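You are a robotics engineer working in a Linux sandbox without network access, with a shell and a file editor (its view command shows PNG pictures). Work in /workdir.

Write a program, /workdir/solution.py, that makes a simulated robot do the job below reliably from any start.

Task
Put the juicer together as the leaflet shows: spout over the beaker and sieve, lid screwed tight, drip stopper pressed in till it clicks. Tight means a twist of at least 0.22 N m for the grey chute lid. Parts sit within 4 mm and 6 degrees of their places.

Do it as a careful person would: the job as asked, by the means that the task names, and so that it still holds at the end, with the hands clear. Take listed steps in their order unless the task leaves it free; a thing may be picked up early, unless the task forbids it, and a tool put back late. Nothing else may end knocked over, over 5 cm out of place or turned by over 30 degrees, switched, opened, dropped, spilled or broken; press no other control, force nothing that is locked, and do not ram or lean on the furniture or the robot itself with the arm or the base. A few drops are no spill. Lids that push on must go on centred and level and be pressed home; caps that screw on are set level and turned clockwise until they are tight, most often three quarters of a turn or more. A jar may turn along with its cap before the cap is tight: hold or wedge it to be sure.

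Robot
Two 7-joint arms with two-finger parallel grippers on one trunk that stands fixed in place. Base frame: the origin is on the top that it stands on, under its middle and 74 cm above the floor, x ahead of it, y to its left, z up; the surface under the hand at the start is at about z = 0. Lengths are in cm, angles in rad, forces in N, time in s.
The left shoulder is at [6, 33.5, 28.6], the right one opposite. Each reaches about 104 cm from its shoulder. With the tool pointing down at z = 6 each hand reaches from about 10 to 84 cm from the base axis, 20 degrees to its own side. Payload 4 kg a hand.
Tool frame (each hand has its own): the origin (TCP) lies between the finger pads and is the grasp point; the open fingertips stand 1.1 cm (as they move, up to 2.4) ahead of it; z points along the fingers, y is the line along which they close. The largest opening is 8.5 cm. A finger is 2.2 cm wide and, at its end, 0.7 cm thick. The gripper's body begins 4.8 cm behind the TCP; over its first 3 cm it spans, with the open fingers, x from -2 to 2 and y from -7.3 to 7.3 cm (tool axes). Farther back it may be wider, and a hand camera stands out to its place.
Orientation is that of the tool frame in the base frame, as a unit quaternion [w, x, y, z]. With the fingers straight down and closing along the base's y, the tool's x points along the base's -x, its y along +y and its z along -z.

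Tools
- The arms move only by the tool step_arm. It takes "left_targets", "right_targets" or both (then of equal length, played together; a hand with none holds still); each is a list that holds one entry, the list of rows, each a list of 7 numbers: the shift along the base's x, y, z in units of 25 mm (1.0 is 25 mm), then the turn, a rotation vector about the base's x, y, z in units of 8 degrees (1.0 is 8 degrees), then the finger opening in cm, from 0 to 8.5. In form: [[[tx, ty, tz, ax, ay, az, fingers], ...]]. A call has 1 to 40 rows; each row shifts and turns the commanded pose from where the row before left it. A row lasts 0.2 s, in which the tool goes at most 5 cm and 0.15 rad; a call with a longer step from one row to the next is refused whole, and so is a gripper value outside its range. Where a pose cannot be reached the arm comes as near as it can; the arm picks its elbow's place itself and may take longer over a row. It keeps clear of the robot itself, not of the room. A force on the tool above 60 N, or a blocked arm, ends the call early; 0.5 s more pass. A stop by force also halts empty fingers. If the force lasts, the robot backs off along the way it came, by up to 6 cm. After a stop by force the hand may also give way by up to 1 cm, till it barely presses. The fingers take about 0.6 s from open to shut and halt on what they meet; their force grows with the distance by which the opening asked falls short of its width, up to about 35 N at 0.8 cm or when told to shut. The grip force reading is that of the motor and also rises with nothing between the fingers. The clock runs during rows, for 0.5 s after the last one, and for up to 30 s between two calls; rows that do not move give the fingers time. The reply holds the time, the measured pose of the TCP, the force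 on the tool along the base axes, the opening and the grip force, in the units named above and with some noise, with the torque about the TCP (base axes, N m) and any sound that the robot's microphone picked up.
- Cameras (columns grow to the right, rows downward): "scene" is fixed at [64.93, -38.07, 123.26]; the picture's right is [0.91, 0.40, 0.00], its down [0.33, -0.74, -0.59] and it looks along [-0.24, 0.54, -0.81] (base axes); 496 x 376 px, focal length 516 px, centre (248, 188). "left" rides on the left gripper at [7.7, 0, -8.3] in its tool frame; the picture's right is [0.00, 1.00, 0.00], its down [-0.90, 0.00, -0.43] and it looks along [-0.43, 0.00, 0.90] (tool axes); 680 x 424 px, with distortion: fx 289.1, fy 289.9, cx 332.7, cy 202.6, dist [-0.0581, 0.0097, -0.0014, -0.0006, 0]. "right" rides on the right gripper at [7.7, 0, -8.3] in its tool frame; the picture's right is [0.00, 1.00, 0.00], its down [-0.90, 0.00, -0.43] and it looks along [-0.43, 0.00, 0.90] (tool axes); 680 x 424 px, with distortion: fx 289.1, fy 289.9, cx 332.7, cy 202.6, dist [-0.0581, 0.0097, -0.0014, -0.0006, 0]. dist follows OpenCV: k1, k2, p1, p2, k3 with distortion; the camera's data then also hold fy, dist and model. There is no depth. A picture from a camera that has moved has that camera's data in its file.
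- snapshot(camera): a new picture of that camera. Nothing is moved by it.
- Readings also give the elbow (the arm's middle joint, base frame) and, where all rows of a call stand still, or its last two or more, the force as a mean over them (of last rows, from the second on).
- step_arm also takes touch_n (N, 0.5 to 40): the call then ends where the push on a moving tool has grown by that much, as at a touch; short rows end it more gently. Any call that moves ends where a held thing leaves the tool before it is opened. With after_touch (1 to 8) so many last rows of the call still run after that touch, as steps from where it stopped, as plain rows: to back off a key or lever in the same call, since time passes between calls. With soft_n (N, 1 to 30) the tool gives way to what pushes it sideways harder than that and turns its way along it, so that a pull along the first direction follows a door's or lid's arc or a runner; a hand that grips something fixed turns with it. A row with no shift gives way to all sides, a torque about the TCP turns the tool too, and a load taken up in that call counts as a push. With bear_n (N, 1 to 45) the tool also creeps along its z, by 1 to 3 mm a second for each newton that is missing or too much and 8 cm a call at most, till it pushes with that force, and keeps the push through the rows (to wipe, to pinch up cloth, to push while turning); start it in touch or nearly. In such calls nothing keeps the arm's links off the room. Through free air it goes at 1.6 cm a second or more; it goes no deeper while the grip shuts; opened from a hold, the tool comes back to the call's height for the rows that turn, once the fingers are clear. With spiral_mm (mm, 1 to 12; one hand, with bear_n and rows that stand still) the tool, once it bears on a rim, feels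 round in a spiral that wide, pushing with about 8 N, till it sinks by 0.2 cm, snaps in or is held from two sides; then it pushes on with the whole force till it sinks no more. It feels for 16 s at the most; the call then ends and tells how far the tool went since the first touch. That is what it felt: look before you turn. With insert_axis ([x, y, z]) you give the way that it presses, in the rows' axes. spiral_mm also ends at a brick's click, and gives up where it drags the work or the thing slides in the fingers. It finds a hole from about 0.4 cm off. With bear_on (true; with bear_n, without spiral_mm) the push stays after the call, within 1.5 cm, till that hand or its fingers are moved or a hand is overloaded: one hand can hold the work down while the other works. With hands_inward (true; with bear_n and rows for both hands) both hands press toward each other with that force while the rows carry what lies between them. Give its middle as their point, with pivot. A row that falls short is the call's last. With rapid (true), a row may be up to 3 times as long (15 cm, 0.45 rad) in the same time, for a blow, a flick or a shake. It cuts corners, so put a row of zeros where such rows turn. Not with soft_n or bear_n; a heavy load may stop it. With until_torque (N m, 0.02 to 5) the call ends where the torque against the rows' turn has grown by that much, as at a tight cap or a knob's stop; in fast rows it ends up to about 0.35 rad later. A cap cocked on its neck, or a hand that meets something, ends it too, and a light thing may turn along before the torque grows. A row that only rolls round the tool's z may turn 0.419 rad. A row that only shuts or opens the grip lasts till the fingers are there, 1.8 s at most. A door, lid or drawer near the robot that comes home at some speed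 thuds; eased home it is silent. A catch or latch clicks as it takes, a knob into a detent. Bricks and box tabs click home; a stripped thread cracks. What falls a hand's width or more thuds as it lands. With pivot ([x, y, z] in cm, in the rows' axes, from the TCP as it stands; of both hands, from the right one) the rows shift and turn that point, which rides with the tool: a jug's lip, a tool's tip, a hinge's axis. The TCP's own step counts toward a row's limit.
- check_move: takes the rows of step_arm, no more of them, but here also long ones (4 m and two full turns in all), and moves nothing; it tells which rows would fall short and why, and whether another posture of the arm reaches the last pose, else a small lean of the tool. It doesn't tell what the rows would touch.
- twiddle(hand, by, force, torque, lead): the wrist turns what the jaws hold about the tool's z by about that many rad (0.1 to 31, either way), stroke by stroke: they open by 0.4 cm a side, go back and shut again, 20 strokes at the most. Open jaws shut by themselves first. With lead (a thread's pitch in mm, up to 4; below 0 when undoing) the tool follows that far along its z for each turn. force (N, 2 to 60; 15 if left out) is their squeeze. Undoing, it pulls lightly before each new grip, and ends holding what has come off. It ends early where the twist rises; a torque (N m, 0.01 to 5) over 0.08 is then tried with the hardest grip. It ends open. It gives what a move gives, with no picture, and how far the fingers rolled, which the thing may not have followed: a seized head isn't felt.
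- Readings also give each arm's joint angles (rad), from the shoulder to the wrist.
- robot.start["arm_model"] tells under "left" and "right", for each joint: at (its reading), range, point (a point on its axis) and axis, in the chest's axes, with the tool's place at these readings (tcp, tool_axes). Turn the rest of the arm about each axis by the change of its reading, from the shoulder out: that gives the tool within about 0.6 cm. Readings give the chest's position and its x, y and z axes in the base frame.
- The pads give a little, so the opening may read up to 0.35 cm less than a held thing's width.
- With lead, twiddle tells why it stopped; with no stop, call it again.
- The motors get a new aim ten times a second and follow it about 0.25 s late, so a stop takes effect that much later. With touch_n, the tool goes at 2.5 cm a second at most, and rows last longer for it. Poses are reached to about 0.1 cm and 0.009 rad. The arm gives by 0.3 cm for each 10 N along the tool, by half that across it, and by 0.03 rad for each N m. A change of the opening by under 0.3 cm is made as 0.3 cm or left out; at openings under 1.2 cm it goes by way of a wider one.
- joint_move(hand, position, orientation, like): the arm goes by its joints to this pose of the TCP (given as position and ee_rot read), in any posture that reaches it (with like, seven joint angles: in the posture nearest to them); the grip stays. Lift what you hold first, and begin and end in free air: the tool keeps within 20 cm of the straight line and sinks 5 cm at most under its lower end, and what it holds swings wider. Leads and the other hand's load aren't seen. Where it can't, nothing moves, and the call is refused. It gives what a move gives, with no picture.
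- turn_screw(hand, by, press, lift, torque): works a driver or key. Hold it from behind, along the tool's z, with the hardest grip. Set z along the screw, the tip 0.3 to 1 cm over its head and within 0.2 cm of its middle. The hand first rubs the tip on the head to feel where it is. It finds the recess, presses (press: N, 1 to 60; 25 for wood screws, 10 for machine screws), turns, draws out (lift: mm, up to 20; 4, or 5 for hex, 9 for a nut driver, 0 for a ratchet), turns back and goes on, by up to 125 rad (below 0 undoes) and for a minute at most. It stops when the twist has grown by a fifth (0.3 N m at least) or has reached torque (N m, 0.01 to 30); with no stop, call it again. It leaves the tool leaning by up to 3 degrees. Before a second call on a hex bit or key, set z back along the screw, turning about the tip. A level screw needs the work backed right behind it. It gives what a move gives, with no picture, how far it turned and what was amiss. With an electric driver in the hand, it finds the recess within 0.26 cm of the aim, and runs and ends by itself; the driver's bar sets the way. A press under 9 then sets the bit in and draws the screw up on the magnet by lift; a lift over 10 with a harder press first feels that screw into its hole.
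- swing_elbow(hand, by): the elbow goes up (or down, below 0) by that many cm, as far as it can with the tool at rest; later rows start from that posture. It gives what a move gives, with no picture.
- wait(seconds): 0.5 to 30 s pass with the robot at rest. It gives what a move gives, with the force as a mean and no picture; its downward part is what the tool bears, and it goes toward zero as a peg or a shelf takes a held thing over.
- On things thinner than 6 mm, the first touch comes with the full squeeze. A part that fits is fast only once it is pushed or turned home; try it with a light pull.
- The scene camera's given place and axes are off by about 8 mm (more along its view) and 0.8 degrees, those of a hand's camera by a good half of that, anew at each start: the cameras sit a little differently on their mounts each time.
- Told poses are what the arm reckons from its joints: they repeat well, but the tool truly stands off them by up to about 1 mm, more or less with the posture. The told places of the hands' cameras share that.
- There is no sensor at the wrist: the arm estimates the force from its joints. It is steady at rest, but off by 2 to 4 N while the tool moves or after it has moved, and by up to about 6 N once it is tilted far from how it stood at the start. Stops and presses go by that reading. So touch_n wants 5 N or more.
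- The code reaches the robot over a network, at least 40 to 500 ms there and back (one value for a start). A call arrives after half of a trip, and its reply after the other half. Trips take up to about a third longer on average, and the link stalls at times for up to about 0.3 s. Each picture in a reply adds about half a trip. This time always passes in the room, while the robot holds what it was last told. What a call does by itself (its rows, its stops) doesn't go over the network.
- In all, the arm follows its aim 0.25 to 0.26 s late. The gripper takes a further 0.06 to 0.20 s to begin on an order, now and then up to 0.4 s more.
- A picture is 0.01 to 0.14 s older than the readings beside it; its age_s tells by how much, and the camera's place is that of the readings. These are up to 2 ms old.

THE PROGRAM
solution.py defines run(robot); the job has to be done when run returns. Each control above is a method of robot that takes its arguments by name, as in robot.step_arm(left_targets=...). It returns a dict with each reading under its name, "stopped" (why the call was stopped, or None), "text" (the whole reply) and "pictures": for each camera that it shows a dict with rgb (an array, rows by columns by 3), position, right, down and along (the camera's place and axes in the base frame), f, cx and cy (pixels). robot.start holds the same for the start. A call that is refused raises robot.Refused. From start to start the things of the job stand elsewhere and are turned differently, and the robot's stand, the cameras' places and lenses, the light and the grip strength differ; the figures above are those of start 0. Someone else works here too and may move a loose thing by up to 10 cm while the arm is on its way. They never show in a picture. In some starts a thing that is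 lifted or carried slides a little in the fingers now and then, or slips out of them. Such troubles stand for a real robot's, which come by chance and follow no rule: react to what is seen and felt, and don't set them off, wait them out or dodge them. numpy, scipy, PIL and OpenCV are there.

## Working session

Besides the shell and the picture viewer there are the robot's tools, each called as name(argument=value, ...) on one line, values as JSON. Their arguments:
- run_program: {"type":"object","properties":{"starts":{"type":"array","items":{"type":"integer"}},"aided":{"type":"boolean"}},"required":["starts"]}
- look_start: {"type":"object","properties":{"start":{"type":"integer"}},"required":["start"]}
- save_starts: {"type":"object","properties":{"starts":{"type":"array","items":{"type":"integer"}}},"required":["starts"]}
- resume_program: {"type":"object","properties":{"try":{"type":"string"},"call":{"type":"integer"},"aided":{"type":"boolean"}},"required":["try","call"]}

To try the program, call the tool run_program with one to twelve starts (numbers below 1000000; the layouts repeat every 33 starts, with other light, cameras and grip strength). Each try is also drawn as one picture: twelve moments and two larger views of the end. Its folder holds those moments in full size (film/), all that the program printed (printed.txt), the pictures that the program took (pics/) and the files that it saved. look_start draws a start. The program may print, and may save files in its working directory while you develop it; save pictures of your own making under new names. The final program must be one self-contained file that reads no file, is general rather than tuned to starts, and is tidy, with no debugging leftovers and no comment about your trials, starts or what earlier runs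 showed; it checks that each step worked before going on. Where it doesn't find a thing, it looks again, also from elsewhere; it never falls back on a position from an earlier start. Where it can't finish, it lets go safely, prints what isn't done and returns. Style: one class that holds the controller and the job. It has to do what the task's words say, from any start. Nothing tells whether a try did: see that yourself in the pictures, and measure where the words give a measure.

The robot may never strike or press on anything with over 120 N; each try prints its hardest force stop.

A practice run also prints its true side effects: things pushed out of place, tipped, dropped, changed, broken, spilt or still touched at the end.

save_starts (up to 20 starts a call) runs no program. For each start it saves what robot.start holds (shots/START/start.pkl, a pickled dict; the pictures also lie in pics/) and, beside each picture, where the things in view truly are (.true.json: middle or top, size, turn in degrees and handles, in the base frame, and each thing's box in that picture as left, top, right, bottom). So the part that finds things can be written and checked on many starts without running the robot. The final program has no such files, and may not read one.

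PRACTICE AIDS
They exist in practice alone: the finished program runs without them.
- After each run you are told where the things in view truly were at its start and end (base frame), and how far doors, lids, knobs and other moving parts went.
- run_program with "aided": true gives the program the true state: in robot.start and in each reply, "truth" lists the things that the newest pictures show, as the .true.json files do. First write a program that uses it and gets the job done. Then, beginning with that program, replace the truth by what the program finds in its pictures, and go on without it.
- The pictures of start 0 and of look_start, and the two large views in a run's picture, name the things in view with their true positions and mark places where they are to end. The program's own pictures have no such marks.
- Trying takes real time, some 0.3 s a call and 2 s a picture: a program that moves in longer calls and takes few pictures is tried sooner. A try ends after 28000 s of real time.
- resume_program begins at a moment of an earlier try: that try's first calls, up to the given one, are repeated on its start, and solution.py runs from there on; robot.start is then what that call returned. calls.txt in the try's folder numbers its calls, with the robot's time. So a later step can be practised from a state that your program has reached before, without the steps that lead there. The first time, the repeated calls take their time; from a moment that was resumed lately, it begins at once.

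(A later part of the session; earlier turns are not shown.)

```bash
cd /workdir; cat dev/dbg.py dev/e6.py dev/e7.py dev/tools.py dev/mk.sh dev/log.sh; cat /tmp/det.py; ls runs
```

```text
import pickle, time
np.set_printoptions(precision=3, suppress=True, linewidth=200)
TRUE = dict(beaker='orange beaker', cup='black pulp cup', sieve='white sieve', bowl='grey juicing bowl', seal='red seal', wiper='green wiper ring', basket='strainer basket', auger='brown auger', hopper='cream hopper', pusher='black pusher', gate='yellow pulp gate', lid='grey chute lid', stopper='orange drip stopper', base='juicer base')
class Spy:
    def __init__(s, r): s.r = r; s.start = r.start; s.Refused = r.Refused; s.n = 0; s.last = r.start; s.job = None; s.c0 = 0; s.aim = None; s.truth = {t['name']: t for t in r.start.get('truth') or []}
    def inhand(s, n, fresh):
        t = s.truth[TRUE[n]]; c = apply(inverse(s.job.tool()), t['centre'])
        if fresh: s.c0 = c
        d = c - s.c0
        est = apply(s.job.tool() @ s.job.grip, (0, 0.1 * (n == 'bowl'), t['size'][2] / 2))
        return 'true %s tilt %d err %s%s' % (d.round(2), t['tilt'], (est - t['centre']).round(2), ' MOVED' * bool(np.linalg.norm(d) > 0.22))
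    def __getattr__(s, k):
        def call(**kw):
            s.n += 1
            o = getattr(s.r, k)(**kw)
            for t in o.get('truth') or []: s.truth[t['name']] = t
            if k == 'snapshot':
                cam = kw['camera']; p = dict(o['pictures'][cam]); j = s.job
                if cam != 'scene':
                    p['tool'] = j.tool(cam); p['opening'] = min(8.5, s.last[cam + '_opening'])
                p['truth'] = o.get('truth'); p['camera'] = cam
                p['state'] = {a: b for a, b in vars(j).items() if a not in ('robot', 'reading', 'views', 'spy', 'reseed')}
                p['rgb'] = cv2.imencode('.png', p['rgb'])[1]
                pickle.dump(p, open('v%03d.pkl' % s.n, 'wb'))
                print('  [%d] snap %s' % (s.n, cam))
            elif 'time' in o:
                s.last = o; h = 'right' if 'right_targets' in kw or kw.get('hand') == 'right' else 'left'
                R = Rotation.from_quat(np.roll(o[h + '_ee_rot'], -1)).as_matrix() @ DOWN
                T = pose(o['left_position'], Rotation.from_quat(np.roll(o['left_ee_rot'], -1)).as_matrix())
                if s.aim is None or o['stopped'] or k != 'step_arm' or 'bear_n' in kw: s.aim = T
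                else:
                    for r in kw.get('left_targets', [[]])[0]: s.aim = pose(s.aim[:3, 3] + 2.5 * np.array(r[:3]), turn(np.radians(8 * np.array(r[3:6]))) @ s.aim[:3, :3])
                lag = 'lag %s' % (T - s.aim)[:3, 3].round(2)
                extra = [l for l in o['text'].split('\n') if not l.startswith(('time', 'left', 'right_', 'right joints', 'chest', 'stopped in'))]
                print('  [%d] %.0fs %s%s %s' % (s.n, o['time'], h[0], '' if k == 'step_arm' else k, {a: b for a, b in kw.items() if 'targets' not in a and a != 'hand'} or ''), o[h + '_position'], 'yaw %.1f tilt %.1f' % (yaw_of(R), tilt_of(R)), 'F', o[h + '_ft_force'], 'Mz', o[h + '_moment'][2], 'g', o[h + '_opening'], o[h + '_finger_force'], 'j4 %.2f j7 %.2f' % (o[h + '_joint angles'][3], o[h + '_joint angles'][6]), lag, (o['stopped'] or '')[:150], extra or '')
            else:
                print('  [%d] %s %s' % (s.n, k, o['text']))
            return o
        return call
def true_pose(t, n):
    F = upright((t['centre'][0], t['centre'][1], t['foot_top_z'][0]), t['yaw'] - 90)
    return F @ pose((0, -0.1, 0)) if n == 'bowl' else F
def restore(job, path):
    vars(job).update(pickle.load(open(path, 'rb'))['state'])
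def true(spy, *names):
    for n in names:
        t = spy.truth[TRUE[n]]; print('   true', n, t['centre'], 'yaw', t['yaw'], 'tilt', t['tilt'], t['foot_top_z'])
def run(robot):
    spy = Spy(robot)
    class Aided(Job):
        def find(self, n):
            self.travel(viewpoint(self.last_seen * (1, 1, 0), 36, 180, 16)); self.look()
            t = spy.truth[TRUE[n]]; print('   FOUND', t)
            if t['tilt'] > 5: raise KeyError
            self.where[n] = true_pose(t, n)
    job = Aided(spy); spy.job = job
    todo = list(LEAFLET)
    if RESUME:
        restore(job, '/workdir/runs/' + RESUME[0]); todo = todo[todo.index(RESUME[1]):]; exec(RESUME[2])
    else: begin(job, spy)
    try:
        for n in todo:
            try: ok = job.assemble(n)
            except KeyError:
                print('TOPPLED', n); ok = n not in ('bowl', 'lid', 'hopper', 'beaker')
                job.travel(viewpoint(np.array(spy.truth[TRUE[n]]['centre']), 24, 150, 5)); job.look()
            true(spy, n)
            if not ok: break
    except SystemExit: pass
def begin(job, spy):
    for n in SHAPES: job.where[n] = true_pose(spy.truth[TRUE[n]], n)
    job.follow([pose((35, -25, 35), DOWN)], 'right')
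    job.survey()
    job.calibrate()
    for n in LEAFLET: job.where[n][2, 3] += job.where['base'][2, 3] - 0.9
def run(robot):
    spy = Spy(robot); job = Job(spy); spy.job = job
    restore(job, '/workdir/runs/016_start103/v106.pkl'); job.held = None; job.jaws['left'] = 2.4
    m = robot.start.get('arm_model')
    if m: print([j['range'] for j in m['right']['joints']] if 'joints' in m['right'] else m['right'])
    job.shift(UP * 6)
    bowl = job.where['bowl']
    hold = bowl @ upright((0, 0, 0), -20) @ pose((0, 5.14, 4.6 + 1.1), tool_axes(180)) @ pose((0, 0, 1.1 - fingertip(0.5)))
    job.travel(shifted(hold, UP * 3), jaws=1.6)
    job.follow([hold], speed=0.5, touch_n=8)
    job.set_jaws(0)
    job.follow([], rest=4, bear_n=18, bear_on=True)
    job.look('right'); true(spy, 'bowl', 'stopper')
    top = apply(job.goal('stopper'), (0, 0, 2.4))
    for yaw in (0, 45, 90, 135, -45, -90):
        home = pose(top, tool_axes(yaw)) @ pose((0, 0, -fingertip(0)))
        rows = []; last = job.tool('right')
        for f in (pose((28, 8, 30), home[:3, :3]), shifted(home, UP * 5), home):
            rows.append([*map(float, np.r_[(f - last)[:3, 3] / 2.5, np.degrees(rotvec(f[:3, :3] @ last[:3, :3].T)) / 8]), 0.0]); last = f
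        print(yaw); spy.check_move(right_targets=[rows])
    home = pose(top, tool_axes(90)) @ pose((0, 0, -fingertip(0)))
    job.follow([pose((28, 8, 30), home[:3, :3]), shifted(home, UP * 3)], 'right', jaws=0)
    job.follow([shifted(home, -UP * 0.3)], 'right', speed=0.3, touch_n=6)
    job.look('right'); true(spy, 'bowl', 'stopper')
    for f in (15, 25, 35, 45):
        job.follow([], 'right', rest=6, bear_n=f)
        job.look('right'); true(spy, 'bowl', 'stopper')
        print(job.reading['left_ft_force'], job.reading['left_position'], (job.tool('right') - home)[:3, 3])
        if job.clicked: break
    job.follow([shifted(home, UP * 4), pose((28, 8, 30), home[:3, :3])], 'right')
    job.set_jaws(1.6); job.shift(UP * 7)
    job.look(); true(spy, 'bowl', 'stopper')
import pickle, glob, sys
for f in ('geom','vis'): exec(open(f'/workdir/dev/{f}.py').read())
def qpose(p,q): return pose(p,Rotation.from_quat([q[1],q[2],q[3],q[0]]).as_matrix())
def loadv(f,h='left'):
    p=pickle.load(open(f,'rb')); v=make_view(p,qpose(p[h+'_position'],p[h+'_ee_rot']),p[h+'_opening']); v.name=f.split('/')[-1][:-4]; v.raw=p; return v
def tile(v,camera,items,size=480,blockers=[],label=''):
    U=[];C=[]
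    for sh,F in items:
        P,uv,n,con=seen_outline(v,camera,sh,F,blockers); U.append(uv); C.append(con)
    uv=np.concatenate(U); con=np.concatenate(C)
    if len(uv)<3: return cv2.resize(np.uint8(v.rgb[:,:,::-1]),(size,size))
    m=(uv.min(0)+uv.max(0))/2; k=size/((uv.max(0)-uv.min(0)).max()*1.1+6)
    M=np.array([[k,0,size/2-k*m[0]],[0,k,size/2-k*m[1]]])
    im=cv2.warpAffine(np.uint8(v.rgb[:,:,::-1]),M,(size,size),flags=cv2.INTER_CUBIC)
    for q,cc in zip(uv@M[:,:2].T+M[:,2],con): cv2.circle(im,tuple(int(round(a*16)) for a in q),13,(255,0,255) if cc else (255,200,0),-1,cv2.LINE_AA,4)
    cv2.putText(im,'%s %s %.1fpx/cm'%(getattr(v,'name',''),label,abs(k)*289/np.linalg.norm(camera[:3,3]-apply(items[0][1],items[0][0].middle))),(3,12),0,.45,(0,255,255)); return im
def sheet(t,cols,out='/workdir/pics/a.png'):
    t=list(t)
    while len(t)%cols: t.append(t[0]*0)
    cv2.imwrite(out,np.vstack([np.hstack(t[i:i+cols]) for i in range(0,len(t),cols)]))
np.set_printoptions(precision=3,suppress=True,linewidth=170)
a_=math.radians(25.5)
LENS=pose((7.644,-.061,-8.3),np.array([[0,1,0],[-math.cos(a_),0,-math.sin(a_)],[-math.sin(a_),0,math.cos(a_)]]).T)
def loadv(f,h='left',g=8.5):
    p=pickle.load(open(f,'rb')); v=make_view(p,None,p.get('opening',g)); v.tool=p['tool'] if 'tool' in p else v.told@inverse(LENS); v.name=f.split('/')[-1][:-4]; v.raw=p; return v
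exec(open('/workdir/dev/parts.py').read())
def loadv(f,g=8.5):
    p=pickle.load(open(f,'rb'))
    if p['rgb'].ndim<3: p['rgb']=cv2.imdecode(p['rgb'],1)
    v=make_view(p,None,p.get('opening',g)); v.tool=p['tool'] if 'tool' in p else v.told@inverse(LENS); v.name=f.split('/')[-1][:-4]; v.raw=p
    v.state=p.get('state'); v.cam=nudged(v.told,v.state['mount']) if v.state else v.told
    return v
def crop(v,point,size=480,half=3.0,cam=None):
    cam=v.cam if cam is None else cam
    l=apply(inverse(cam),point); m=project(v,l); k=size/(2*half*289/l[2])
    M=np.array([[k,0,size/2-k*m[0]],[0,k,size/2-k*m[1]]])
    im=cv2.warpAffine(np.uint8(v.rgb[:,:,::-1]),M,(size,size),flags=cv2.INTER_CUBIC)
    cv2.putText(im,v.name,(3,12),0,.45,(0,255,255)); return im,M
def over(v,im,M,shape,F,blockers=[],cam=None,col=None):
    P,uv,n,con=seen_outline(v,v.cam if cam is None else cam,shape,F,blockers)
    for q,cc in zip(uv@M[:,:2].T+M[:,2],con): cv2.circle(im,tuple(int(round(a*16)) for a in q),13,col or ((255,0,255) if cc else (255,200,0)),-1,cv2.LINE_AA,4)
    return im
#!/bin/bash
# mk.sh driver [resume tuple]
cd /workdir; cat dev/geom.py dev/vis.py dev/search.py dev/parts.py dev/job1.py dev/dbg.py dev/$1.py > solution.py; echo "RESUME = ${2:-None}" >> solution.py; python3 -c "exec(open('solution.py').read())"
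#!/bin/bash
grep -v "\] snap " /workdir/runs/$1/printed.txt | sed 's/stopped in row \([0-9]*\) (left hand): the force on the tool changed by as much as was asked[^[]*/TOUCH /; s/ lag \[[^]]*\]//; s/stopped in row 2 (left hand): //; s/; the commanded pose is now the measured one//; s/, .insert_axis.: \[0, 0, -1\]//' | cut -c1-${2:-300}
exec(open('/workdir/dev/tools.py').read())
exec(open('/workdir/dev/search.py').read())
import time
for n,sh in SHAPES.items(): print(n,[(round(tilt_of(F)),apply(F,sh.middle)[2].round(2)) for F in resting_poses(sh,n not in('gate','bowl','base'))])
def judge(VV,n,F,others,sig):
    sh=SHAPES[n]; mid=pose(sh.middle*UP); place=lambda x: nudged(F@mid,x)@inverse(mid)
    x,shares=fit(lambda x:[(v,c,sh,place(x),others) for v,c,_ in VV],sig,(3,2,1.2))
    F=place(x); L=[];N=[]
    for v,c,t in VV:
        P=apply(F,surface(sh,apply(inverse(F),c[:3,3]))); px=project(v,apply(inverse(c),P))
        ok=within(v,px)&unhidden(P,c[:3,3],[(v.hand,v.tool)]+others); N.append(ok.mean())
        L.append(likeness(sample(t,px[None])[0],COLOURS[n])[ok].mean() if ok.any() else 0)
    N=np.array(N)+1e-9
    return F,shares@N/N.sum(),np.array(L)@N/N.sum(),N.max()
for r in sys.argv[1:]:
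    V=[loadv('runs/'+r+'/v%03d.pkl'%n) for n in (3,5,7)]
    W=V[0].state['where']; mount=loadv('runs/'+r+'/v019.pkl').state['mount']
    white=np.median(np.vstack([tones(v.smooth)[~blind(v)] for v in V]),0); print(r,white)
    cs=np.array([(x,y,0.9) for x in np.arange(11,52,6) for y in np.arange(-13,86,6)])
    known={}
    for n in sorted(SHAPES,key=lambda n:-SHAPES[n].reach):
        VV=[(v,v.told if n=='base' else nudged(v.told,mount),tones(v.smooth)-white) for v in V]
        t=time.time(); yaws={'base':range(0,180,20),'bowl':range(0,360,30),'gate':range(0,180,30)}.get(n,(0,))
        C=candidates(VV,SHAPES[n],COLOURS[n],[upright((0,0,0),a+7) for a in yaws],cs,0.375)
        t1=time.time()-t; out=[]
        for F in C:
            F,s,l,vis=judge(VV,n,F,[(SHAPES[m],G) for m,G in known.items()],[1,1,0.2,1e-4,1e-4,0.2 if len(yaws)>1 else 1e-4])
            e=np.linalg.norm((F-W[n])[:3,3]); out.append('%s%.2f/%.2f/%.1f'%('*%.2f,%d:'%(e,yaw_of(F)) if e<1 else '',s,l,vis))
        known[n]=W[n]
        print('%-8s %.1fs %.1fs'%(n,t1,time.time()-t-t1),'  '.join(out))
002_start1
004_start21
005_start21
006_start0
007_start21
008_start21
009_start21
010_start21
011_start0
011_start21
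012_start0
013_start0
014_start0
015_start0
016_start101
016_start102
016_start103
016_start104
016_start105
016_start106
016_start107
016_start108
017_start103
018_start103
```

View /workdir/start0/pics/000_scene.png

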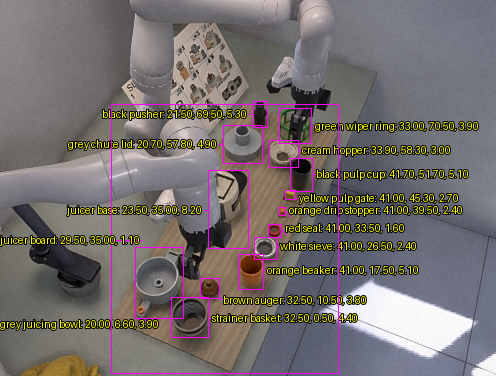

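```bash
cd /workdir; for n in cup beaker sieve bowl gate stopper seal wiper basket auger lid hopper pusher; do echo -n "$n: "; for r in runs/016_*; do awk -v n=$n '$1==n && $2=="plan"{c=2} $1=="fit" && $2==n && c>0 {c--; if(c==0){match($0,/\] \[[^]]*\] ->/); s=substr($0,RSTART+2,RLENGTH-5); printf "%s ", s}}' $r/printed.txt; done; echo; done; grep -h RESULT runs/016_*/printed.txt | sort -k2,2 -s
```

```text
cup: [0.58 0.71] [0.59 0.76] [0.63 0.71] [0.56 0.68] [0.51 0.63] [0.62 0.75] [0.63 0.74] [0.56 0.7 ] 
beaker: [0.75 0.74] [0.75 0.71] [0.79 0.79] [0.66 0.64] [0.73 0.67] [0.82 0.8 ] [0.76 0.76] [0.71 0.7 ] 
sieve: [0.93 0.81] [0.94 0.82] [0.94 0.84] [0.91 0.79] [0.93 0.8 ] [0.93 0.85] [0.92 0.07] [0.88 0.84] [0.92 0.8 ] 
bowl: [0.77 0.14] [0.71 0.71] [0.79 0.75] [0.78 0.75] [0.74 0.21] [0.74 0.71] [0.76 0.72] [0.76 0.73] [0.77 0.72] [0.76 0.73] 
gate: [0.72 0.7 ] [0.77 0.66] [0.74 0.72] [0.7  0.66] [0.65 0.68] [0.8  0.69] [0.69 0.66] [0.73 0.68] 
stopper: [0.88 0.84] [0.88 0.87] [0.9  0.88] [0.8  0.89] [0.86 0.86] [0.87 0.84] [0.92 0.9 ] [0.89 0.83] [0.89 0.88] 
seal: [0.89 0.88] [0.92 0.12] [0.89 0.86] [0.93 0.9 ] [0.85 0.85] [0.91 0.88] [0.92 0.9 ] [0.91 0.87] [0.89 0.88] 
wiper: [0.76 0.79] [0.8  0.81] [0.83 0.85] [0.76 0.75] [0.78 0.79] [0.81 0.83] [0.79 0.8 ] [0.79 0.79] 
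basket: [0.7  0.65] [0.71 0.68] [0.82 0.72] [0.71 0.66] [0.73 0.66] [0.7  0.73] [0.73 0.69] [0.73 0.67] 
auger: [0.85 0.79] [0.86 0.81] [0.86 0.78] [0.84 0.78] [0.84 0.77] [0.87 0.79] [0.85 0.75] [0.83 0.78] 
lid: [0.8  0.79] [0.84 0.82] [0.87 0.13] [0.88 0.87] [0.74 0.77] [0.8  0.79] [0.85 0.86] [0.82 0.84] [0.8 0.8] 
hopper: [0.9  0.78] [0.91 0.8 ] [0.89 0.8 ] [0.89 0.8 ] [0.9 0.8] [0.91 0.83] [0.9 0.8] [0.91 0.81] 
pusher: [0.76 0.7 ] [0.76 0.71] [0.76 0.75] [0.7  0.69] [0.74 0.67] [0.79 0.7 ] [0.76 0.69] [0.75 0.68] 
   RESULT auger [-0.11 -0.03  0.35] 2.6 -150.0 0.8
   RESULT auger [-0.06 -0.    0.06] 0.7 179.9 0.79
   RESULT auger [0.03 0.03 0.21] 0.7 -165.1 0.88
   RESULT auger [0.01 0.   0.18] 0.8 -164.5 0.8
   RESULT auger [ 0.06 -0.06  0.24] 1.5 164.9 0.8
   RESULT auger [ 0.06 -0.03  0.28] 1.1 -164.9 0.84
   RESULT auger [ 0.01 -0.    0.25] 0.7 -150.1 0.81
   RESULT auger [-0.04 -0.02  0.09] 1.0 164.9 0.77
   RESULT basket [0.06 0.03 0.09] 0.2 179.4 0.77
   RESULT basket [-0.19  0.03  0.06] 0.7 -179.3 0.8
   RESULT basket [0.01 0.07 0.11] 0.8 179.7 0.84
   RESULT basket [-0.12  0.03  0.07] 0.8 -177.8 0.79
   RESULT basket [ 0.13 -0.06  0.08] 0.9 179.4 0.79
   RESULT basket [ 0.09 -0.06  0.1 ] 1.0 -179.7 0.86
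   RESULT basket [-0.02  0.07  0.1 ] 0.7 179.6 0.79
   RESULT basket [-0.1   0.07  0.08] 1.1 -179.8 0.81
   RESULT beaker [ 0.02 -0.01  0.08] 0.1 120.2 0.81
   RESULT beaker [0.03 0.05 0.07] 0.1 119.8 0.84
   RESULT beaker [ 0.11 -0.09  0.07] 0.2 120.2 0.89
   RESULT beaker [0.02 0.01 0.11] 0.2 119.9 0.78
   RESULT beaker [0.08 0.06 0.08] 0.0 119.9 0.83
   RESULT beaker [0.04 0.05 0.09] 0.2 120.0 0.86
   RESULT beaker [0.04 0.04 0.12] 0.1 120.0 0.86
   RESULT beaker [ 0.1  -0.01  0.08] 0.2 120.0 0.84
   RESULT bowl [0.06 0.05 0.07] 0.1 -0.0 0.69
   RESULT bowl [ 0.08 -0.01  0.06] 0.1 0.0 0.69
   RESULT bowl [-0.    0.01  0.08] 0.1 -0.0 0.72
   RESULT bowl [0.06 0.01 0.13] 0.1 -0.2 0.64
   RESULT bowl [-0.01  0.01  0.09] 0.0 0.2 0.64
   RESULT bowl [-0.    0.05  0.1 ] 0.1 -0.1 0.71
   RESULT bowl [0.09 0.06 0.07] 0.1 0.1 0.7
   RESULT bowl [0.06 0.07 0.09] 0.1 0.1 0.68
   RESULT cup [0.08 0.02 0.01] 0.4 -120.0 0.73
   RESULT cup [0.03 0.03 0.04] 0.3 -120.1 0.75
   RESULT cup [-0.    0.1   0.06] 0.4 -119.7 0.76
   RESULT cup [ 0.04 -0.02 -0.02] 0.3 -119.7 0.7
   RESULT cup [0.08 0.05 0.05] 0.6 -119.7 0.72
   RESULT cup [ 0.   -0.05  0.04] 0.0 -119.9 0.77
   RESULT cup [-0.05 -0.07  0.07] 0.1 -120.0 0.75
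   RESULT cup [ 0.03 -0.03  0.02] 0.2 -120.2 0.72
   RESULT gate [0.06 0.03 0.03] 1.5 180.0 0.87
   RESULT gate [0.26 0.05 0.06] 1.6 -179.8 0.84
   RESULT gate [ 0.23 -0.17 -0.01] 1.4 178.7 0.87
   RESULT gate [0.11 0.04 0.  ] 1.5 179.7 0.81
   RESULT gate [ 0.08 -0.08 -0.04] 1.0 179.4 0.77
   RESULT gate [ 0.17 -0.07 -0.06] 1.3 179.1 0.86
   RESULT gate [ 0.16 -0.12  0.05] 1.2 178.0 0.83
   RESULT gate [ 0.08 -0.1  -0.23] 0.8 179.3 0.85
   RESULT hopper [-0.06 -0.05  0.1 ] 0.5 -14.7 0.86
   RESULT hopper [-0.01 -0.02  0.07] 0.7 -15.1 0.84
   RESULT hopper [-0.05 -0.03  0.1 ] 0.7 -14.7 0.86
   RESULT hopper [-0.03  0.    0.09] 0.8 -14.4 0.82
   RESULT hopper [-0.08 -0.06  0.12] 0.7 -14.7 0.85
   RESULT hopper [-0.04 -0.02  0.09] 0.7 -14.9 0.83
   RESULT hopper [-0.04 -0.04  0.09] 0.7 -14.3 0.84
   RESULT hopper [-0.02 -0.03  0.12] 0.8 -15.2 0.82
   RESULT lid [-0.09 -0.01  0.08] 0.1 -164.9 0.81
   RESULT lid [0.04 0.03 0.08] 0.0 -164.5 0.78
   RESULT lid [ 0.   -0.02  0.08] 0.2 -165.3 0.83
   RESULT lid [0.04 0.01 0.1 ] 0.1 -165.2 0.72
   RESULT lid [0.08 0.06 0.1 ] 0.0 -165.4 0.75
   RESULT lid [ 0.1  -0.01  0.1 ] 0.1 -164.8 0.8
   RESULT lid [0.08 0.08 0.11] 0.1 -164.8 0.77
   RESULT lid [0.1  0.06 0.1 ] 0.0 -164.8 0.78
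   RESULT pusher [-0.05 -0.03 -0.1 ] 0.7 30.4 0.81
   RESULT pusher [-0.06 -0.01 -0.09] 0.3 30.1 0.74
   RESULT pusher [-0.08 -0.06 -0.06] 0.7 29.8 0.89
   RESULT pusher [-0.07  0.06 -0.05] 0.3 30.0 0.76
   RESULT pusher [-0.07 -0.01 -0.11] 0.6 30.2 0.77
   RESULT pusher [-0.06 -0.02 -0.02] 0.6 30.0 0.75
   RESULT pusher [-0.07 -0.03  0.03] 0.4 29.7 0.73
   RESULT pusher [-0.03  0.06 -0.09] 0.3 29.8 0.73
   RESULT seal [-0.05  0.07 -0.03] 0.6 -164.9 0.94
   RESULT seal [ 0.03  0.03 -0.  ] 0.3 -165.1 0.96
   RESULT seal [-0.05  0.05 -0.06] 1.0 -164.9 0.91
   RESULT seal [ 0.02 -0.1  -0.03] 3.3 -166.6 0.92
   RESULT seal [ 0.06 -0.06 -0.01] 0.9 -165.6 0.94
   RESULT seal [-0.1   0.05 -0.  ] 0.4 -164.8 0.94
   RESULT seal [-0.02  0.   -0.06] 0.6 -164.9 0.94
   RESULT sieve [-0.08 -0.08  0.08] 0.2 0.2 0.92
   RESULT sieve [-0.13  0.02  0.1 ] 0.2 0.0 0.93
   RESULT sieve [-0.06 -0.08  0.09] 0.2 0.3 0.94
   RESULT sieve [-0.05  0.02  0.11] 0.2 0.2 0.87
   RESULT sieve [-0.01 -0.17  0.09] 0.1 0.1 0.94
   RESULT sieve [-0.07 -0.07  0.09] 0.1 0.1 0.91
   RESULT sieve [-0.   -0.09  0.11] 0.2 -0.2 0.93
   RESULT sieve [-0.06 -0.04  0.11] 0.1 0.1 0.88
   RESULT stopper [-0.11  0.1  -0.09] 0.4 135.0 0.77
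   RESULT stopper [-0.07  0.11 -0.02] 0.5 134.9 0.8
   RESULT stopper [ 0.05  0.04 -0.  ] 0.7 135.4 0.83
   RESULT stopper [ 0.04  0.08 -0.05] 1.0 134.3 0.79
   RESULT stopper [-0.03  0.12 -0.08] 0.2 135.0 0.8
   RESULT stopper [ 0.01  0.13 -0.02] 0.7 134.5 0.81
   RESULT stopper [-0.1   0.08  0.03] 0.4 134.3 0.78
   RESULT stopper [-0.06  0.05  0.06] 1.0 135.0 0.79
   RESULT wiper [0.04 0.08 0.08] 0.2 179.8 0.77
   RESULT wiper [0.04 0.11 0.06] 0.5 179.9 0.79
   RESULT wiper [0.08 0.07 0.11] 0.3 -179.9 0.79
   RESULT wiper [0.12 0.17 0.07] 0.6 179.9 0.74
   RESULT wiper [0.2  0.05 0.06] 0.4 179.3 0.76
   RESULT wiper [ 0.1  -0.02  0.12] 0.3 -178.9 0.8
   RESULT wiper [0.07 0.07 0.1 ] 0.3 179.8 0.78
   RESULT wiper [0.03 0.08 0.09] 0.5 179.7 0.78
```

```bash
cd /workdir; dev/log.sh 016_start103 220 | head -120
```

```text
  [1] 3s r  [35.02, -24.93, 34.96] yaw 0.1 tilt 0.0 F [-0.8, 0.8, 0.0] Mz 0.14 g 8.5 0.0 j4 1.75 j7 2.87  
  [2] 9s l  [29.16, 64.94, 33.29] yaw -179.9 tilt 16.2 F [0.4, 1.6, 0.9] Mz 0.1 g 8.5 0.1 j4 1.71 j7 1.28  
  [4] 13s l  [29.09, 35.05, 33.3] yaw 179.9 tilt 15.9 F [-0.3, 0.2, 0.7] Mz -0.03 g 8.5 0.1 j4 2.10 j7 0.35  
  [6] 17s l  [29.11, 4.98, 33.23] yaw 179.9 tilt 15.9 F [0.4, 1.1, 0.8] Mz 0.0 g 8.5 0.1 j4 1.76 j7 -0.70  
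  [8] 21s l  [24.22, 30.81, 24.91] yaw 100.0 tilt 5.0 F [-1.6, -0.9, 0.0] Mz -0.22 g 8.5 0.0 j4 2.24 j7 1.18  
  [10] 26s l  [31.57, 35.04, 19.4] yaw -179.4 tilt 34.9 F [1.9, 3.1, -1.2] Mz 0.39 g 8.5 0.1 j4 1.81 j7 0.01  
  [12] 28s l  [31.42, 34.96, 30.92] yaw 179.9 tilt 5.2 F [0.4, -0.3, -0.2] Mz -0.14 g 8.5 0.1 j4 1.90 j7 0.08  
  [14] 32s l  [24.7, 38.58, 23.94] yaw -110.4 tilt 5.2 F [1.4, 0.9, 0.8] Mz 0.01 g 8.5 0.1 j4 2.23 j7 -0.79  
  [16] 36s l  [26.87, 32.16, 23.82] yaw -40.0 tilt 30.5 F [0.1, 1.8, -1.3] Mz 0.03 g 8.5 0.0 j4 1.98 j7 -2.98  
mount [-0.525 -0.096 -0.602  0.005  0.008  0.004] base [23.573 35.027  0.953] -0.04463487553345296 [0.88 0.75 0.85 0.84 0.88]
cup plan 0.0 0.02 lean -10 yaws -135 -120
  [18] 43s l  [41.83, 51.79, 20.81] yaw -135.0 tilt 10.4 F [1.7, 0.2, 0.3] Mz 0.16 g 7.46 0.1 j4 1.61 j7 -0.47  
   fit cup [-0.116  0.026 -0.016] [-0.  0.  0.] [0.64] -> [41.8  51.76  0.94]
  [20] 45s l  [41.87, 51.84, 12.21] yaw -134.9 tilt 9.8 F [0.3, 0.1, 1.3] Mz 0.07 g 7.46 0.0 j4 1.74 j7 -0.52  
   fit cup [-0.008  0.003  0.041] [-0.  0.  0.] [0.63 0.71] -> [41.81 51.77  0.98]
  [22] 48s l {'touch_n': 8} [41.91, 51.84, 9.8] yaw -134.9 tilt 9.9 F [0.5, 1.5, 0.1] Mz -0.02 g 7.46 0.1 j4 1.76 j7 -0.52  
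  [23] 50s l  [41.92, 51.85, 9.8] yaw -134.9 tilt 9.9 F [0.1, 2.0, 0.1] Mz 0.0 g 5.56 41.1 j4 1.76 j7 -0.52  
   grip cup [-0.   -0.04 -0.04] [ 0.2  0.1 -0.1] 0.74 true [0. 0. 0.] tilt 0 err [0.13 0.06 0.12]
  [25] 52s l  [41.91, 51.85, 12.82] yaw -134.9 tilt 9.9 F [1.7, 2.0, 1.1] Mz -0.11 g 5.56 41.8 j4 1.74 j7 -0.50  
  [26] 55s l  [23.59, 45.13, 11.69] yaw -120.3 tilt 9.9 F [0.4, 0.6, -0.2] Mz -0.01 g 5.56 40.6 j4 2.35 j7 -0.48  
   grip cup [-0.22  0.   -0.09] [ 0.  0. -0.] 0.62 | [-0.02  0.02 -0.46] p-0.4 0.84 SLID | [-0.02  0.02 -0.46] p-0.5 0.84 true [-0.07  0.09 -0.51] tilt 1 err [0.08 0.12 0.07] MOVED
   fit base [-0.002  0.01   0.007] [ 0.03  0.02 -0.  ] [0.56] -> [23.57 35.04  0.96]
   off [0.05 0.   0.42] [ 0.3  0.4 -0.3]
  [28] 57s l {'touch_n': 7} [23.61, 45.15, 11.23] yaw -119.8 tilt 9.8 F [1.2, 1.9, -0.4] Mz -0.09 g 5.56 41.2 j4 2.36 j7 -0.51  
   grip cup [-0.06  0.01 -0.  ] [ 0. -0. -0.] 0.84 | [-0.06  0.01 -0.  ] p-0.0 0.84 | [-0.06  0.01 -0.  ] p-0.0 0.84 true [-0.09  0.11 -0.46] tilt 0 err [0.06 0.11 0.12] MOVED
   fit base [-0.02  -0.031  0.006] [ 0.02  0.01 -0.01] [0.52] -> [23.55 35.    0.96]
   off [-0.04 -0.   -0.02] [-0.1  0.4  0.3]
  [30] 60s l {'touch_n': 7} [23.59, 45.15, 9.95] yaw -119.7 tilt 9.3 F [0.7, 0.1, 0.9] Mz -0.03 g 5.56 41.0 j4 2.38 j7 -0.53 TOUCH 
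   short 0.1
   grip cup [-0.01 -0.02  0.01] [-0.   0.1  0. ] 0.86 | [-0.02 -0.02  0.01] p0.1 0.86 | [-0.01 -0.02  0.01] p0.1 0.86 true [-0.12  0.12 -0.44] tilt 0 err [0.06 0.19 0.12] MOVED
  [32] 62s l  [23.59, 45.15, 9.95] yaw -120.2 tilt 9.3 F [0.2, 1.3, 1.7] Mz 0.01 g 6.44 0.0 j4 2.38 j7 -0.53  
  [33] 64s l  [23.63, 45.14, 16.97] yaw -120.2 tilt 9.2 F [2.1, 1.0, -0.3] Mz 0.0 g 6.44 0.1 j4 2.27 j7 -0.39  
   fit cup [-0.014  0.01   0.06 ] [-0.03  0.12 -0.  ] [0.76] -> [23.58 45.13  1.59]
   RESULT cup [-0.    0.1   0.06] 0.4 -119.7 0.76
   true cup [23.5, 45.0, 5.7] yaw 105.0 tilt 0 [1.5, 9.9]
beaker plan 0.0 0.14 lean -10 yaws 165 120
  [35] 68s l  [41.1, 17.43, 20.77] yaw 165.1 tilt 10.1 F [1.1, -0.2, 0.8] Mz 0.11 g 7.46 0.0 j4 1.68 j7 -0.52  
   fit beaker [-0.121 -0.017  0.011] [-0.  0. -0.] [0.87] -> [41.12 17.48  0.96]
  [37] 70s l  [41.24, 17.43, 12.25] yaw 165.2 tilt 10.1 F [0.0, -0.5, -0.3] Mz 0.01 g 7.46 0.2 j4 1.79 j7 -0.60  
   fit beaker [0.003 0.033 0.046] [-0. -0.  0.] [0.79 0.79] -> [41.11 17.45  1.01]
  [39] 73s l {'touch_n': 8} [41.27, 17.44, 9.86] yaw 164.7 tilt 10.3 F [0.5, 0.6, 0.3] Mz 0.09 g 7.46 0.0 j4 1.81 j7 -0.60  
  [40] 75s l  [41.3, 17.44, 9.91] yaw 164.7 tilt 10.3 F [0.6, 0.7, 0.4] Mz 0.07 g 5.56 41.4 j4 1.81 j7 -0.60  
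   grip beaker [-0.01 -0.02 -0.02] [ 0.  -0.1 -0. ] 0.77 true [0. 0. 0.] tilt 0 err [ 0.1  -0.04  0.13]
  [42] 77s l  [41.31, 17.43, 12.91] yaw 164.7 tilt 10.3 F [1.8, 0.5, -2.2] Mz -0.1 g 5.56 41.7 j4 1.78 j7 -0.57  
  [43] 80s l  [23.64, 24.92, 11.69] yaw 119.8 tilt 9.9 F [-0.3, 1.1, -1.0] Mz 0.03 g 5.56 41.1 j4 2.40 j7 -0.06  
   grip beaker [ 0.04 -0.02 -0.06] [-0. -0.  0.] 0.82 | [ 0.05 -0.02 -0.08] p-0.1 0.83 | [ 0.05 -0.02 -0.08] p-0.1 0.83 true [ 0.04  0.01 -0.03] tilt 0 err [ 0.07 -0.07  0.16]
   fit base [ 0.018 -0.036  0.002] [-0.02  0.02 -0.03] [0.57] -> [23.59 34.99  0.96]
   off [ 0.04  0.01 -0.08] [ 0.  -0.2  0.2]
  [45] 84s l {'touch_n': 7} [23.72, 24.83, 10.52] yaw 119.8 tilt 9.9 F [0.0, 0.2, 0.4] Mz -0.03 g 5.56 41.4 j4 2.42 j7 -0.12 TOUCH 
   short 0.16
   grip beaker [ 0.06 -0.04 -0.04] [ 0.  0. -0.] 0.83 | [ 0.07 -0.04 -0.06] p0.0 0.85 | [ 0.07 -0.04 -0.06] p0.0 0.85 true [0.01 0.08 0.01] tilt 0 err [ 0.17 -0.08  0.18]
  [47] 86s l  [23.72, 24.83, 10.51] yaw 119.8 tilt 9.9 F [0.0, 0.5, -0.1] Mz -0.03 g 6.37 0.1 j4 2.42 j7 -0.12  
  [48] 87s l  [23.72, 24.85, 17.49] yaw 119.8 tilt 9.9 F [2.5, 0.7, -2.0] Mz -0.03 g 6.37 0.1 j4 2.30 j7 0.25  
   fit beaker [ 0.028 -0.007  0.071] [-0.18 -0.18  0.  ] [0.89] -> [23.67 24.94  1.6 ]
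   RESULT beaker [ 0.11 -0.09  0.07] 0.2 120.2 0.89
   true beaker [23.5, 25.0, 5.7] yaw 45.0 tilt 0 [1.5, 9.9]
sieve plan 0.07 2.22 lean -10 yaws -135 120
  [50] 92s l  [41.11, 26.62, 15.37] yaw -135.3 tilt 10.2 F [0.4, 1.6, -0.2] Mz 0.24 g 7.56 0.1 j4 1.92 j7 -0.98  
   fit sieve [-0.12   0.052  0.03 ] [ 0. -0. -0.] [0.94] -> [41.12 26.55  0.98]
  [52] 95s l  [41.2, 26.61, 6.77] yaw -134.9 tilt 10.0 F [-0.9, -0.9, 0.2] Mz -0.04 g 7.56 0.1 j4 2.01 j7 -1.05  
   fit sieve [-0.021  0.006  0.044] [ 0. -0. -0.] [0.94 0.84] -> [41.14 26.56  1.03]
  [54] 97s l {'touch_n': 8} [41.26, 26.67, 4.54] yaw -135.0 tilt 10.1 F [-0.3, 2.7, -0.1] Mz -0.09 g 7.56 0.0 j4 2.03 j7 -1.04  
  [55] 99s l  [41.23, 26.66, 4.55] yaw -134.9 tilt 9.9 F [0.8, 1.6, 0.2] Mz -0.1 g 5.67 42.0 j4 2.03 j7 -1.05  
   grip sieve [ 0.01 -0.    0.  ] [-0.  -0.1  0. ] 0.81 true [0. 0. 0.] tilt 0 err [0.15 0.05 0.07]
  [57] 101s l  [41.26, 26.69, 7.54] yaw -134.9 tilt 9.9 F [0.3, -0.4, 0.6] Mz 0.03 g 5.67 41.9 j4 2.01 j7 -1.03  
  [58] 105s l  [23.65, 24.77, 14.34] yaw 119.9 tilt 9.6 F [0.0, 1.4, -1.1] Mz 0.01 g 5.67 42.0 j4 2.36 j7 0.06  
   grip sieve [-0.08 -0.03 -0.03] [-0.  -0.1  0. ] 0.83 | [-0.07 -0.04 -0.04] p-0.1 0.82 | [-0.07 -0.03 -0.04] p-0.1 0.83 true [-0.01  0.08 -0.01] tilt 0 err [ 0.07 -0.05  0.1 ]
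   fit beaker [-0.01  -0.004  0.002] [ 0.    0.02 -0.  ] [0.82] -> [23.63 24.98  1.53]
   off [ 0.01 -0.07  0.02] [-0.3  0.  -0.3]
  [60] 109s l {'touch_n': 7} [23.76, 24.81, 11.74] yaw 120.5 tilt 9.8 F [0.8, 0.4, -1.3] Mz 0.05 g 5.67 41.5 j4 2.40 j7 -0.09 TOUCH 
   short 0.07
   grip sieve [-0.03  0.01 -0.03] [-0. -0.  0.] 0.84 | [-0.02  0.01 -0.04] p0.0 0.83 | [-0.02  0.01 -0.04] p0.1 0.83 true [ 0.02  0.1  -0.01] tilt 0 err [ 0.06 -0.07  0.1 ]
  [62] 111s l  [23.77, 24.95, 11.74] yaw 120.5 tilt 9.8 F [-0.2, 1.3, -2.9] Mz 0.05 g 6.51 0.1 j4 2.40 j7 -0.08  
  [63] 113s l  [23.77, 24.85, 18.71] yaw 120.5 tilt 9.6 F [0.7, 0.8, -0.9] Mz 0.01 g 6.51 0.0 j4 2.27 j7 0.30  
   fit sieve [ 0.009 -0.073  0.085] [-0.18 -0.06 -0.  ] [0.94] -> [23.72 24.98  8.27]
   RESULT sieve [-0.06 -0.08  0.09] 0.2 0.3 0.94
   true sieve [23.6, 25.0, 9.6] yaw -15.0 tilt 0 [8.1, 11.0]
bowl plan 0.12 0.1 lean 0 yaws 180 180
  [65] 117s l  [20.0, 11.68, 18.39] yaw 179.9 tilt 0.3 F [0.8, -0.7, 0.3] Mz -0.08 g 2.17 0.1 j4 2.24 j7 -1.11  
   fit bowl [ 0.084 -0.051  0.008] [-0.   -0.   -0.05] [0.79] -> [20.08  6.45  0.96]
  [67] 119s l  [20.07, 11.61, 10.35] yaw 179.8 tilt 0.3 F [0.2, -0.4, -0.4] Mz 0.06 g 2.17 0.0 j4 2.38 j7 -1.44  
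   fit bowl [ 0.002 -0.008  0.04 ] [-0.   -0.   -0.01] [0.78 0.75] -> [20.09  6.44  1.  ]
  [69] 122s l {'touch_n': 8} [20.09, 11.56, 7.4] yaw 179.8 tilt 0.3 F [0.1, -0.4, 0.5] Mz -0.08 g 2.17 0.0 j4 2.42 j7 -1.58  
  [70] 123s l  [20.07, 11.54, 7.39] yaw 179.7 tilt 0.3 F [-0.9, 0.5, 0.7] Mz -0.14 g 0.53 39.7 j4 2.42 j7 -1.58  
   grip bowl [ 0.  0. -0.] [-0.1  0.1 -0.2] 0.73 true [0. 0. 0.] tilt 0 err [ 0.11 -0.09  0.11]
  [72] 126s l  [20.12, 11.59, 10.39] yaw 179.9 tilt 0.4 F [0.4, 0.6, -1.7] Mz -0.09 g 0.53 40.4 j4 2.38 j7 -1.45  
  [73] 130s l  [23.47, 40.2, 22.85] yaw 179.8 tilt 0.3 F [-0.6, -0.7, -1.3] Mz 0.06 g 0.53 39.8 j4 2.30 j7 0.43  
   grip bowl [0.06 0.08 0.02] [ 0.1  0.  -0.8] 0.70 | [0.07 0.08 0.03] p-0.0 0.70 | [0.07 0.08 0.03] p-0.0 0.70 true [0.09 0.17 0.05] tilt 0 err [0.09 0.   0.12]
   fit base [-0.022 -0.051  0.   ] [ 0.01  0.01 -0.  ] [0.75] -> [23.55 34.98  0.95]
   off [ 0.    0.02 -0.02] [-0.2 -0.1  0.3]
  [75] 136s l {'touch_n': 7} [23.56, 40.19, 17.41] yaw 179.3 tilt 0.2 F [2.0, -0.1, -2.2] Mz -0.12 g 0.53 39.7 j4 2.43 j7 0.42 TOUCH 
   short 0.06
   grip bowl [-0.03  0.04 -0.01] [0.2 0.2 0.2] 0.68 | [-0.02  0.04 -0.02] p0.2 0.67 | [-0.03  0.04 -0.02] p0.3 0.68 true [-0.04  0.14  0.04] tilt 0 err [0.13 0.01 0.15]
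  [77] 138s l  [23.48, 40.12, 17.38] yaw 179.3 tilt 0.2 F [0.5, 0.6, -0.6] Mz -0.15 g 1.4 0.0 j4 2.43 j7 0.42  
  [78] 139s l  [23.52, 40.11, 24.38] yaw 179.3 tilt 0.0 F [-1.6, -0.1, -0.7] Mz 0.01 g 1.4 0.0 j4 2.26 j7 0.43  
   fit bowl [0.035 0.02  0.078] [ 0.24 -0.19  0.07] [0.72] -> [23.57 35.04 11.03]
   RESULT bowl [-0.    0.01  0.08] 0.1 -0.0 0.72
   true bowl [23.5, 35.1, 13.9] yaw 90.0 tilt 0 [10.9, 16.9]
gate plan 0.05 2.28 lean 0 yaws 180 180
  [80] 143s l  [41.08, 45.33, 16.6] yaw 179.8 tilt 0.2 F [-0.1, 0.8, -1.0] Mz -0.02 g 2.8 0.2 j4 1.96 j7 0.31  
   fit gate [-0.085  0.015 -0.012] [-0.   -0.    1.19] [0.77] -> [41.08 45.28  0.94]
  [82] 145s l  [40.98, 45.31, 7.94] yaw -178.7 tilt 0.3 F [0.8, -0.4, -0.5] Mz 0.02 g 2.8 0.2 j4 2.08 j7 0.28  
   fit gate [-0.018 -0.006 -0.033] [ 0.    0.   -0.94] [0.74 0.72] -> [41.1  45.29  0.91]
  [84] 148s l {'touch_n': 8} [41.15, 45.3, 5.58] yaw -179.7 tilt 0.4 F [1.4, 1.7, -1.5] Mz 0.13 g 2.8 0.0 j4 2.08 j7 0.29  
  [85] 149s l  [41.16, 45.3, 5.62] yaw -179.7 tilt 0.4 F [1.5, 2.0, -1.2] Mz 0.12 g 1.19 41.8 j4 2.08 j7 0.29  
   grip gate [-0.04  0.03  0.02] [ 0.1 -0.1 -1.3] 0.61 true [0. 0. 0.] tilt 1 err [ 0.06 -0.06 -0.01]
  [87] 152s l  [41.15, 45.34, 8.68] yaw -179.7 tilt 0.4 F [0.1, 1.1, -2.3] Mz 0.06 g 1.19 41.9 j4 2.06 j7 0.30  
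  [88] 155s l  [23.71, 43.36, 19.89] yaw 178.7 tilt 0.2 F [-0.8, 0.0, -1.5] Mz 0.1 g 1.19 41.7 j4 2.34 j7 0.56  
   grip gate [-0.06 -0.03  0.02] [ 0.3  0.1 -0.3] 0.77 | [-0.16 -0.01  0.21] p0.1 0.83 | [-0.24 -0.01  0.25] p2.3 0.81 true [ 0.04 -0.02 -0.03] tilt 1 err [-0.04 -0.05 -0.06]
   fit bowl [-0.049 -0.     0.006] [-0.01  0.   -0.27] [0.65] -> [23.52 35.03 10.96]
   off [ 0.02 -0.02 -0.07] [-0.7 -0.2  0.6]
  [90] 160s l {'touch_n': 7} [23.75, 43.42, 16.97] yaw 178.2 tilt 0.8 F [1.4, 0.6, 1.3] Mz 0.02 g 1.19 42.0 j4 2.40 j7 0.60 TOUCH 
   short -0.34
   grip gate [-0.    0.03 -0.01] [ 0.1 -0.  -0.4] 0.85 | [ 0.11  0.02 -0.25] p0.2 0.90 | [ 0.05  0.03 -0.16] p6.3 0.87 true [ 0.    0.1  -0.05] tilt 0 err [ 0.05  0.01 -0.06]
  [92] 162s l  [23.75, 43.42, 16.97] yaw 178.2 tilt 0.8 F [1.6, 0.8, 0.5] Mz 0.03 g 1.96 0.2 j4 2.40 j7 0.60  
  [93] 164s l  [23.73, 43.36, 23.97] yaw 178.2 tilt 0.8 F [1.0, -1.8, -0.2] Mz 0.02 g 1.96 0.0 j4 2.24 j7 0.59  
   fit gate [-0.163  0.107 -0.012] [ 1.18 -0.12 -1.18] [0.87] -> [23.81 43.16 12.54]
   RESULT gate [ 0.23 -0.17 -0.01] 1.4 178.7 0.87
   true gate [23.7, 43.2, 14.3] yaw 89.0 tilt 0 [12.5, 16.1]
stopper plan 0.05 2.05 lean 0 yaws -135 135
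```

```bash
cd /workdir; grep -l "slipped out" runs/*/printed.txt; for r in 016_start101 016_start102 016_start104 016_start105 016_start106 016_start107 016_start108; do dev/log.sh $r 330 | grep -B5 -A6 "slipped out"; done; dev/log.sh 018_start103 400 | head -30
```

```text
runs/016_start101/printed.txt
  [128] 197s l  [23.78, 35.1, 19.48] yaw -165.1 tilt 4.2 F [-0.4, -1.3, 0.5] Mz -0.14 g 3.2 2.9 j4 2.35 j7 0.00  
   grip seal [-0.06  0.03  0.02] [ 0.  -0.3 -0. ] 0.69 | [-0.14  0.    0.15] p-0.6 0.72 | [-0.23  0.    0.31] p-2.3 0.78 true [ 0.03 -0.    0.07] tilt 1 err [-0.08 -0.12  0.01]
   fit bowl [-0.006  0.042  0.006] [ 0.   -0.01 -0.16] [0.61] -> [23.59 35.05 10.96]
   off [ 0.04 -0.05 -0.02] [-0.2  0.9  0.1]
  [130] 199s l {'touch_n': 7} [23.86, 35.11, 17.94] yaw -164.9 tilt 3.2 F [-1.0, -0.2, -0.3] Mz -0.04 g 3.4 0.1 j4 2.39 j7 -0.01 stopped in row 6 (left hand): the held thing left the tool 
SETBACK seal slipped out of the fingers
  [131] 200s l  [23.85, 35.1, 17.94] yaw -165.1 tilt 3.2 F [-1.0, -0.1, -0.2] Mz -0.04 g 5.2 0.0 j4 2.39 j7 -0.01  
  [132] 201s l  [23.85, 35.1, 25.96] yaw -165.1 tilt 3.0 F [-0.4, -1.1, -1.7] Mz -0.06 g 5.2 0.0 j4 2.20 j7 0.12  
  [133] 203s l  [24.44, 34.99, 25.37] yaw -179.9 tilt 15.7 F [0.2, -0.7, 1.4] Mz 0.11 g 5.2 0.0 j4 2.39 j7 0.59  
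   FOUND {'name': 'red seal', 'centre': [23.9, 35.0, 13.6], 'size': [3.6, 3.6, 1.3], 'yaw': 90.0, 'tilt': 15, 'foot_top_z': [12.3, 14.8]}
TOPPLED seal
  [135] 205s l  [25.14, 34.32, 27.14] yaw 149.8 tilt 5.0 F [-1.0, -0.4, 0.5] Mz -0.01 g 5.2 0.1 j4 2.21 j7 0.86  
{'at': [0.8594, 0.40003, 0.02286, 1.27531, -0.011, 1.46625, 2.30628], 'range': [[-3.05433, 3.05433], [-2.19911, 2.19911], [-3.05433, 3.05433], [0.03491, 2.53073], [-3.05433, 3.05433], [-2.04204, 2.04204], [-3.05433, 3.05433]], 'point': [[6.0, -33.0, -12.83], [6.41, -33.35, 0.0], [12.24, -27.56, 19.38], [17.11, -20.93, 38.75], [30.51, -5.1, 36.58], [37.55, 2.73, 35.48], [37.52, 2.77, 18.73]], 'axis
  [1] 187s l  [23.6, 26.41, 23.21] yaw 134.0 tilt 0.4 F [0.1, 0.0, -0.4] Mz -0.06 g 2.45 0.1 j4 2.29 j7 0.59  
  [2] 190s l  [25.35, 39.83, 21.04] yaw 159.9 tilt 0.3 F [-0.5, 0.0, -1.3] Mz -0.07 g 1.65 0.1 j4 2.31 j7 0.69  
  [3] 192s l {'touch_n': 8} [25.4, 39.81, 17.99] yaw 160.2 tilt 0.4 F [0.1, 0.2, 0.3] Mz -0.03 g 1.65 0.0 j4 2.38 j7 0.70  
  [4] 193s l  [25.36, 39.8, 17.97] yaw 159.9 tilt 0.5 F [-0.3, -0.2, -0.2] Mz -0.14 g 0.53 40.2 j4 2.39 j7 0.70  
  [5] 195s l {'bear_n': 18, 'bear_on': True} [25.39, 39.88, 17.94] yaw 160.0 tilt 0.4 F [-4.9, 1.6, 17.0] Mz -0.19 g 0.53 40.5 j4 2.39 j7 0.71  
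   true bowl [23.6, 35.1, 14.0] yaw 91.0 tilt 1 [10.8, 17.1]
   true stopper [23.7, 26.4, 14.9] yaw 18.0 tilt 1 [13.7, 16.1]
0
  [7] check_move every row is in reach
45
  [8] check_move every row is in reach
90
  [9] check_move every row is in reach
135
  [10] check_move right hand would fall short: row 1, 2, 3 (row 1: joint 6, 7 at its end (1 is at the shoulder); short by 5.4 cm and 0.384 rad; another posture of the arm reaches the last pose)
-45
  [11] check_move every row is in reach
-90
  [12] check_move every row is in reach
  [13] 203s r  [23.51, 26.36, 21.34] yaw 89.8 tilt 0.2 F [-1.0, -0.4, -0.5] Mz 0.08 g 0.0 33.7 j4 0.88 j7 3.01  
  [14] 206s r {'touch_n': 6} [23.49, 26.33, 18.42] yaw 89.8 tilt 0.2 F [-1.1, 0.1, 2.2] Mz 0.22 g 0.0 32.0 j4 0.94 j7 2.98 stopped in row 12 (right hand): the force on the tool changed by as much as was asked; the commanded pose now lies on the row's line, as far along as  
   true bowl [23.6, 35.1, 13.9] yaw 91.0 tilt 0 [10.9, 16.9]
   true stopper [23.7, 26.4, 14.8] yaw 18.0 tilt 0 [13.6, 16.0]
  [16] 209s r {'bear_n': 15} [23.5, 26.35, 18.35] yaw 90.2 tilt 0.4 F [-1.4, -4.1, 15.2] Mz 0.17 g 0.0 31.7 j4 0.95 j7 2.98  
   true bowl [23.6, 35.1, 13.9] yaw 91.0 tilt 0 [10.9, 16.9]
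   true stopper [23.7, 26.4, 14.7] yaw 18.0 tilt 0 [13.5, 15.9]
[-3.9, 0.0, 18.9] [25.41, 39.82, 17.95] [-0.058 -0.083  0.083]
  [18] 211s r {'bear_n': 25} [23.48, 26.36, 18.34] yaw 90.2 tilt 0.6 F [-1.7, -6.6, 25.3] Mz 0.18 g 0.0 32.1 j4 0.96 j7 2.98  
   true bowl [23.6, 35.1, 13.9] yaw 91.0 tilt 0 [10.9, 16.9]
```

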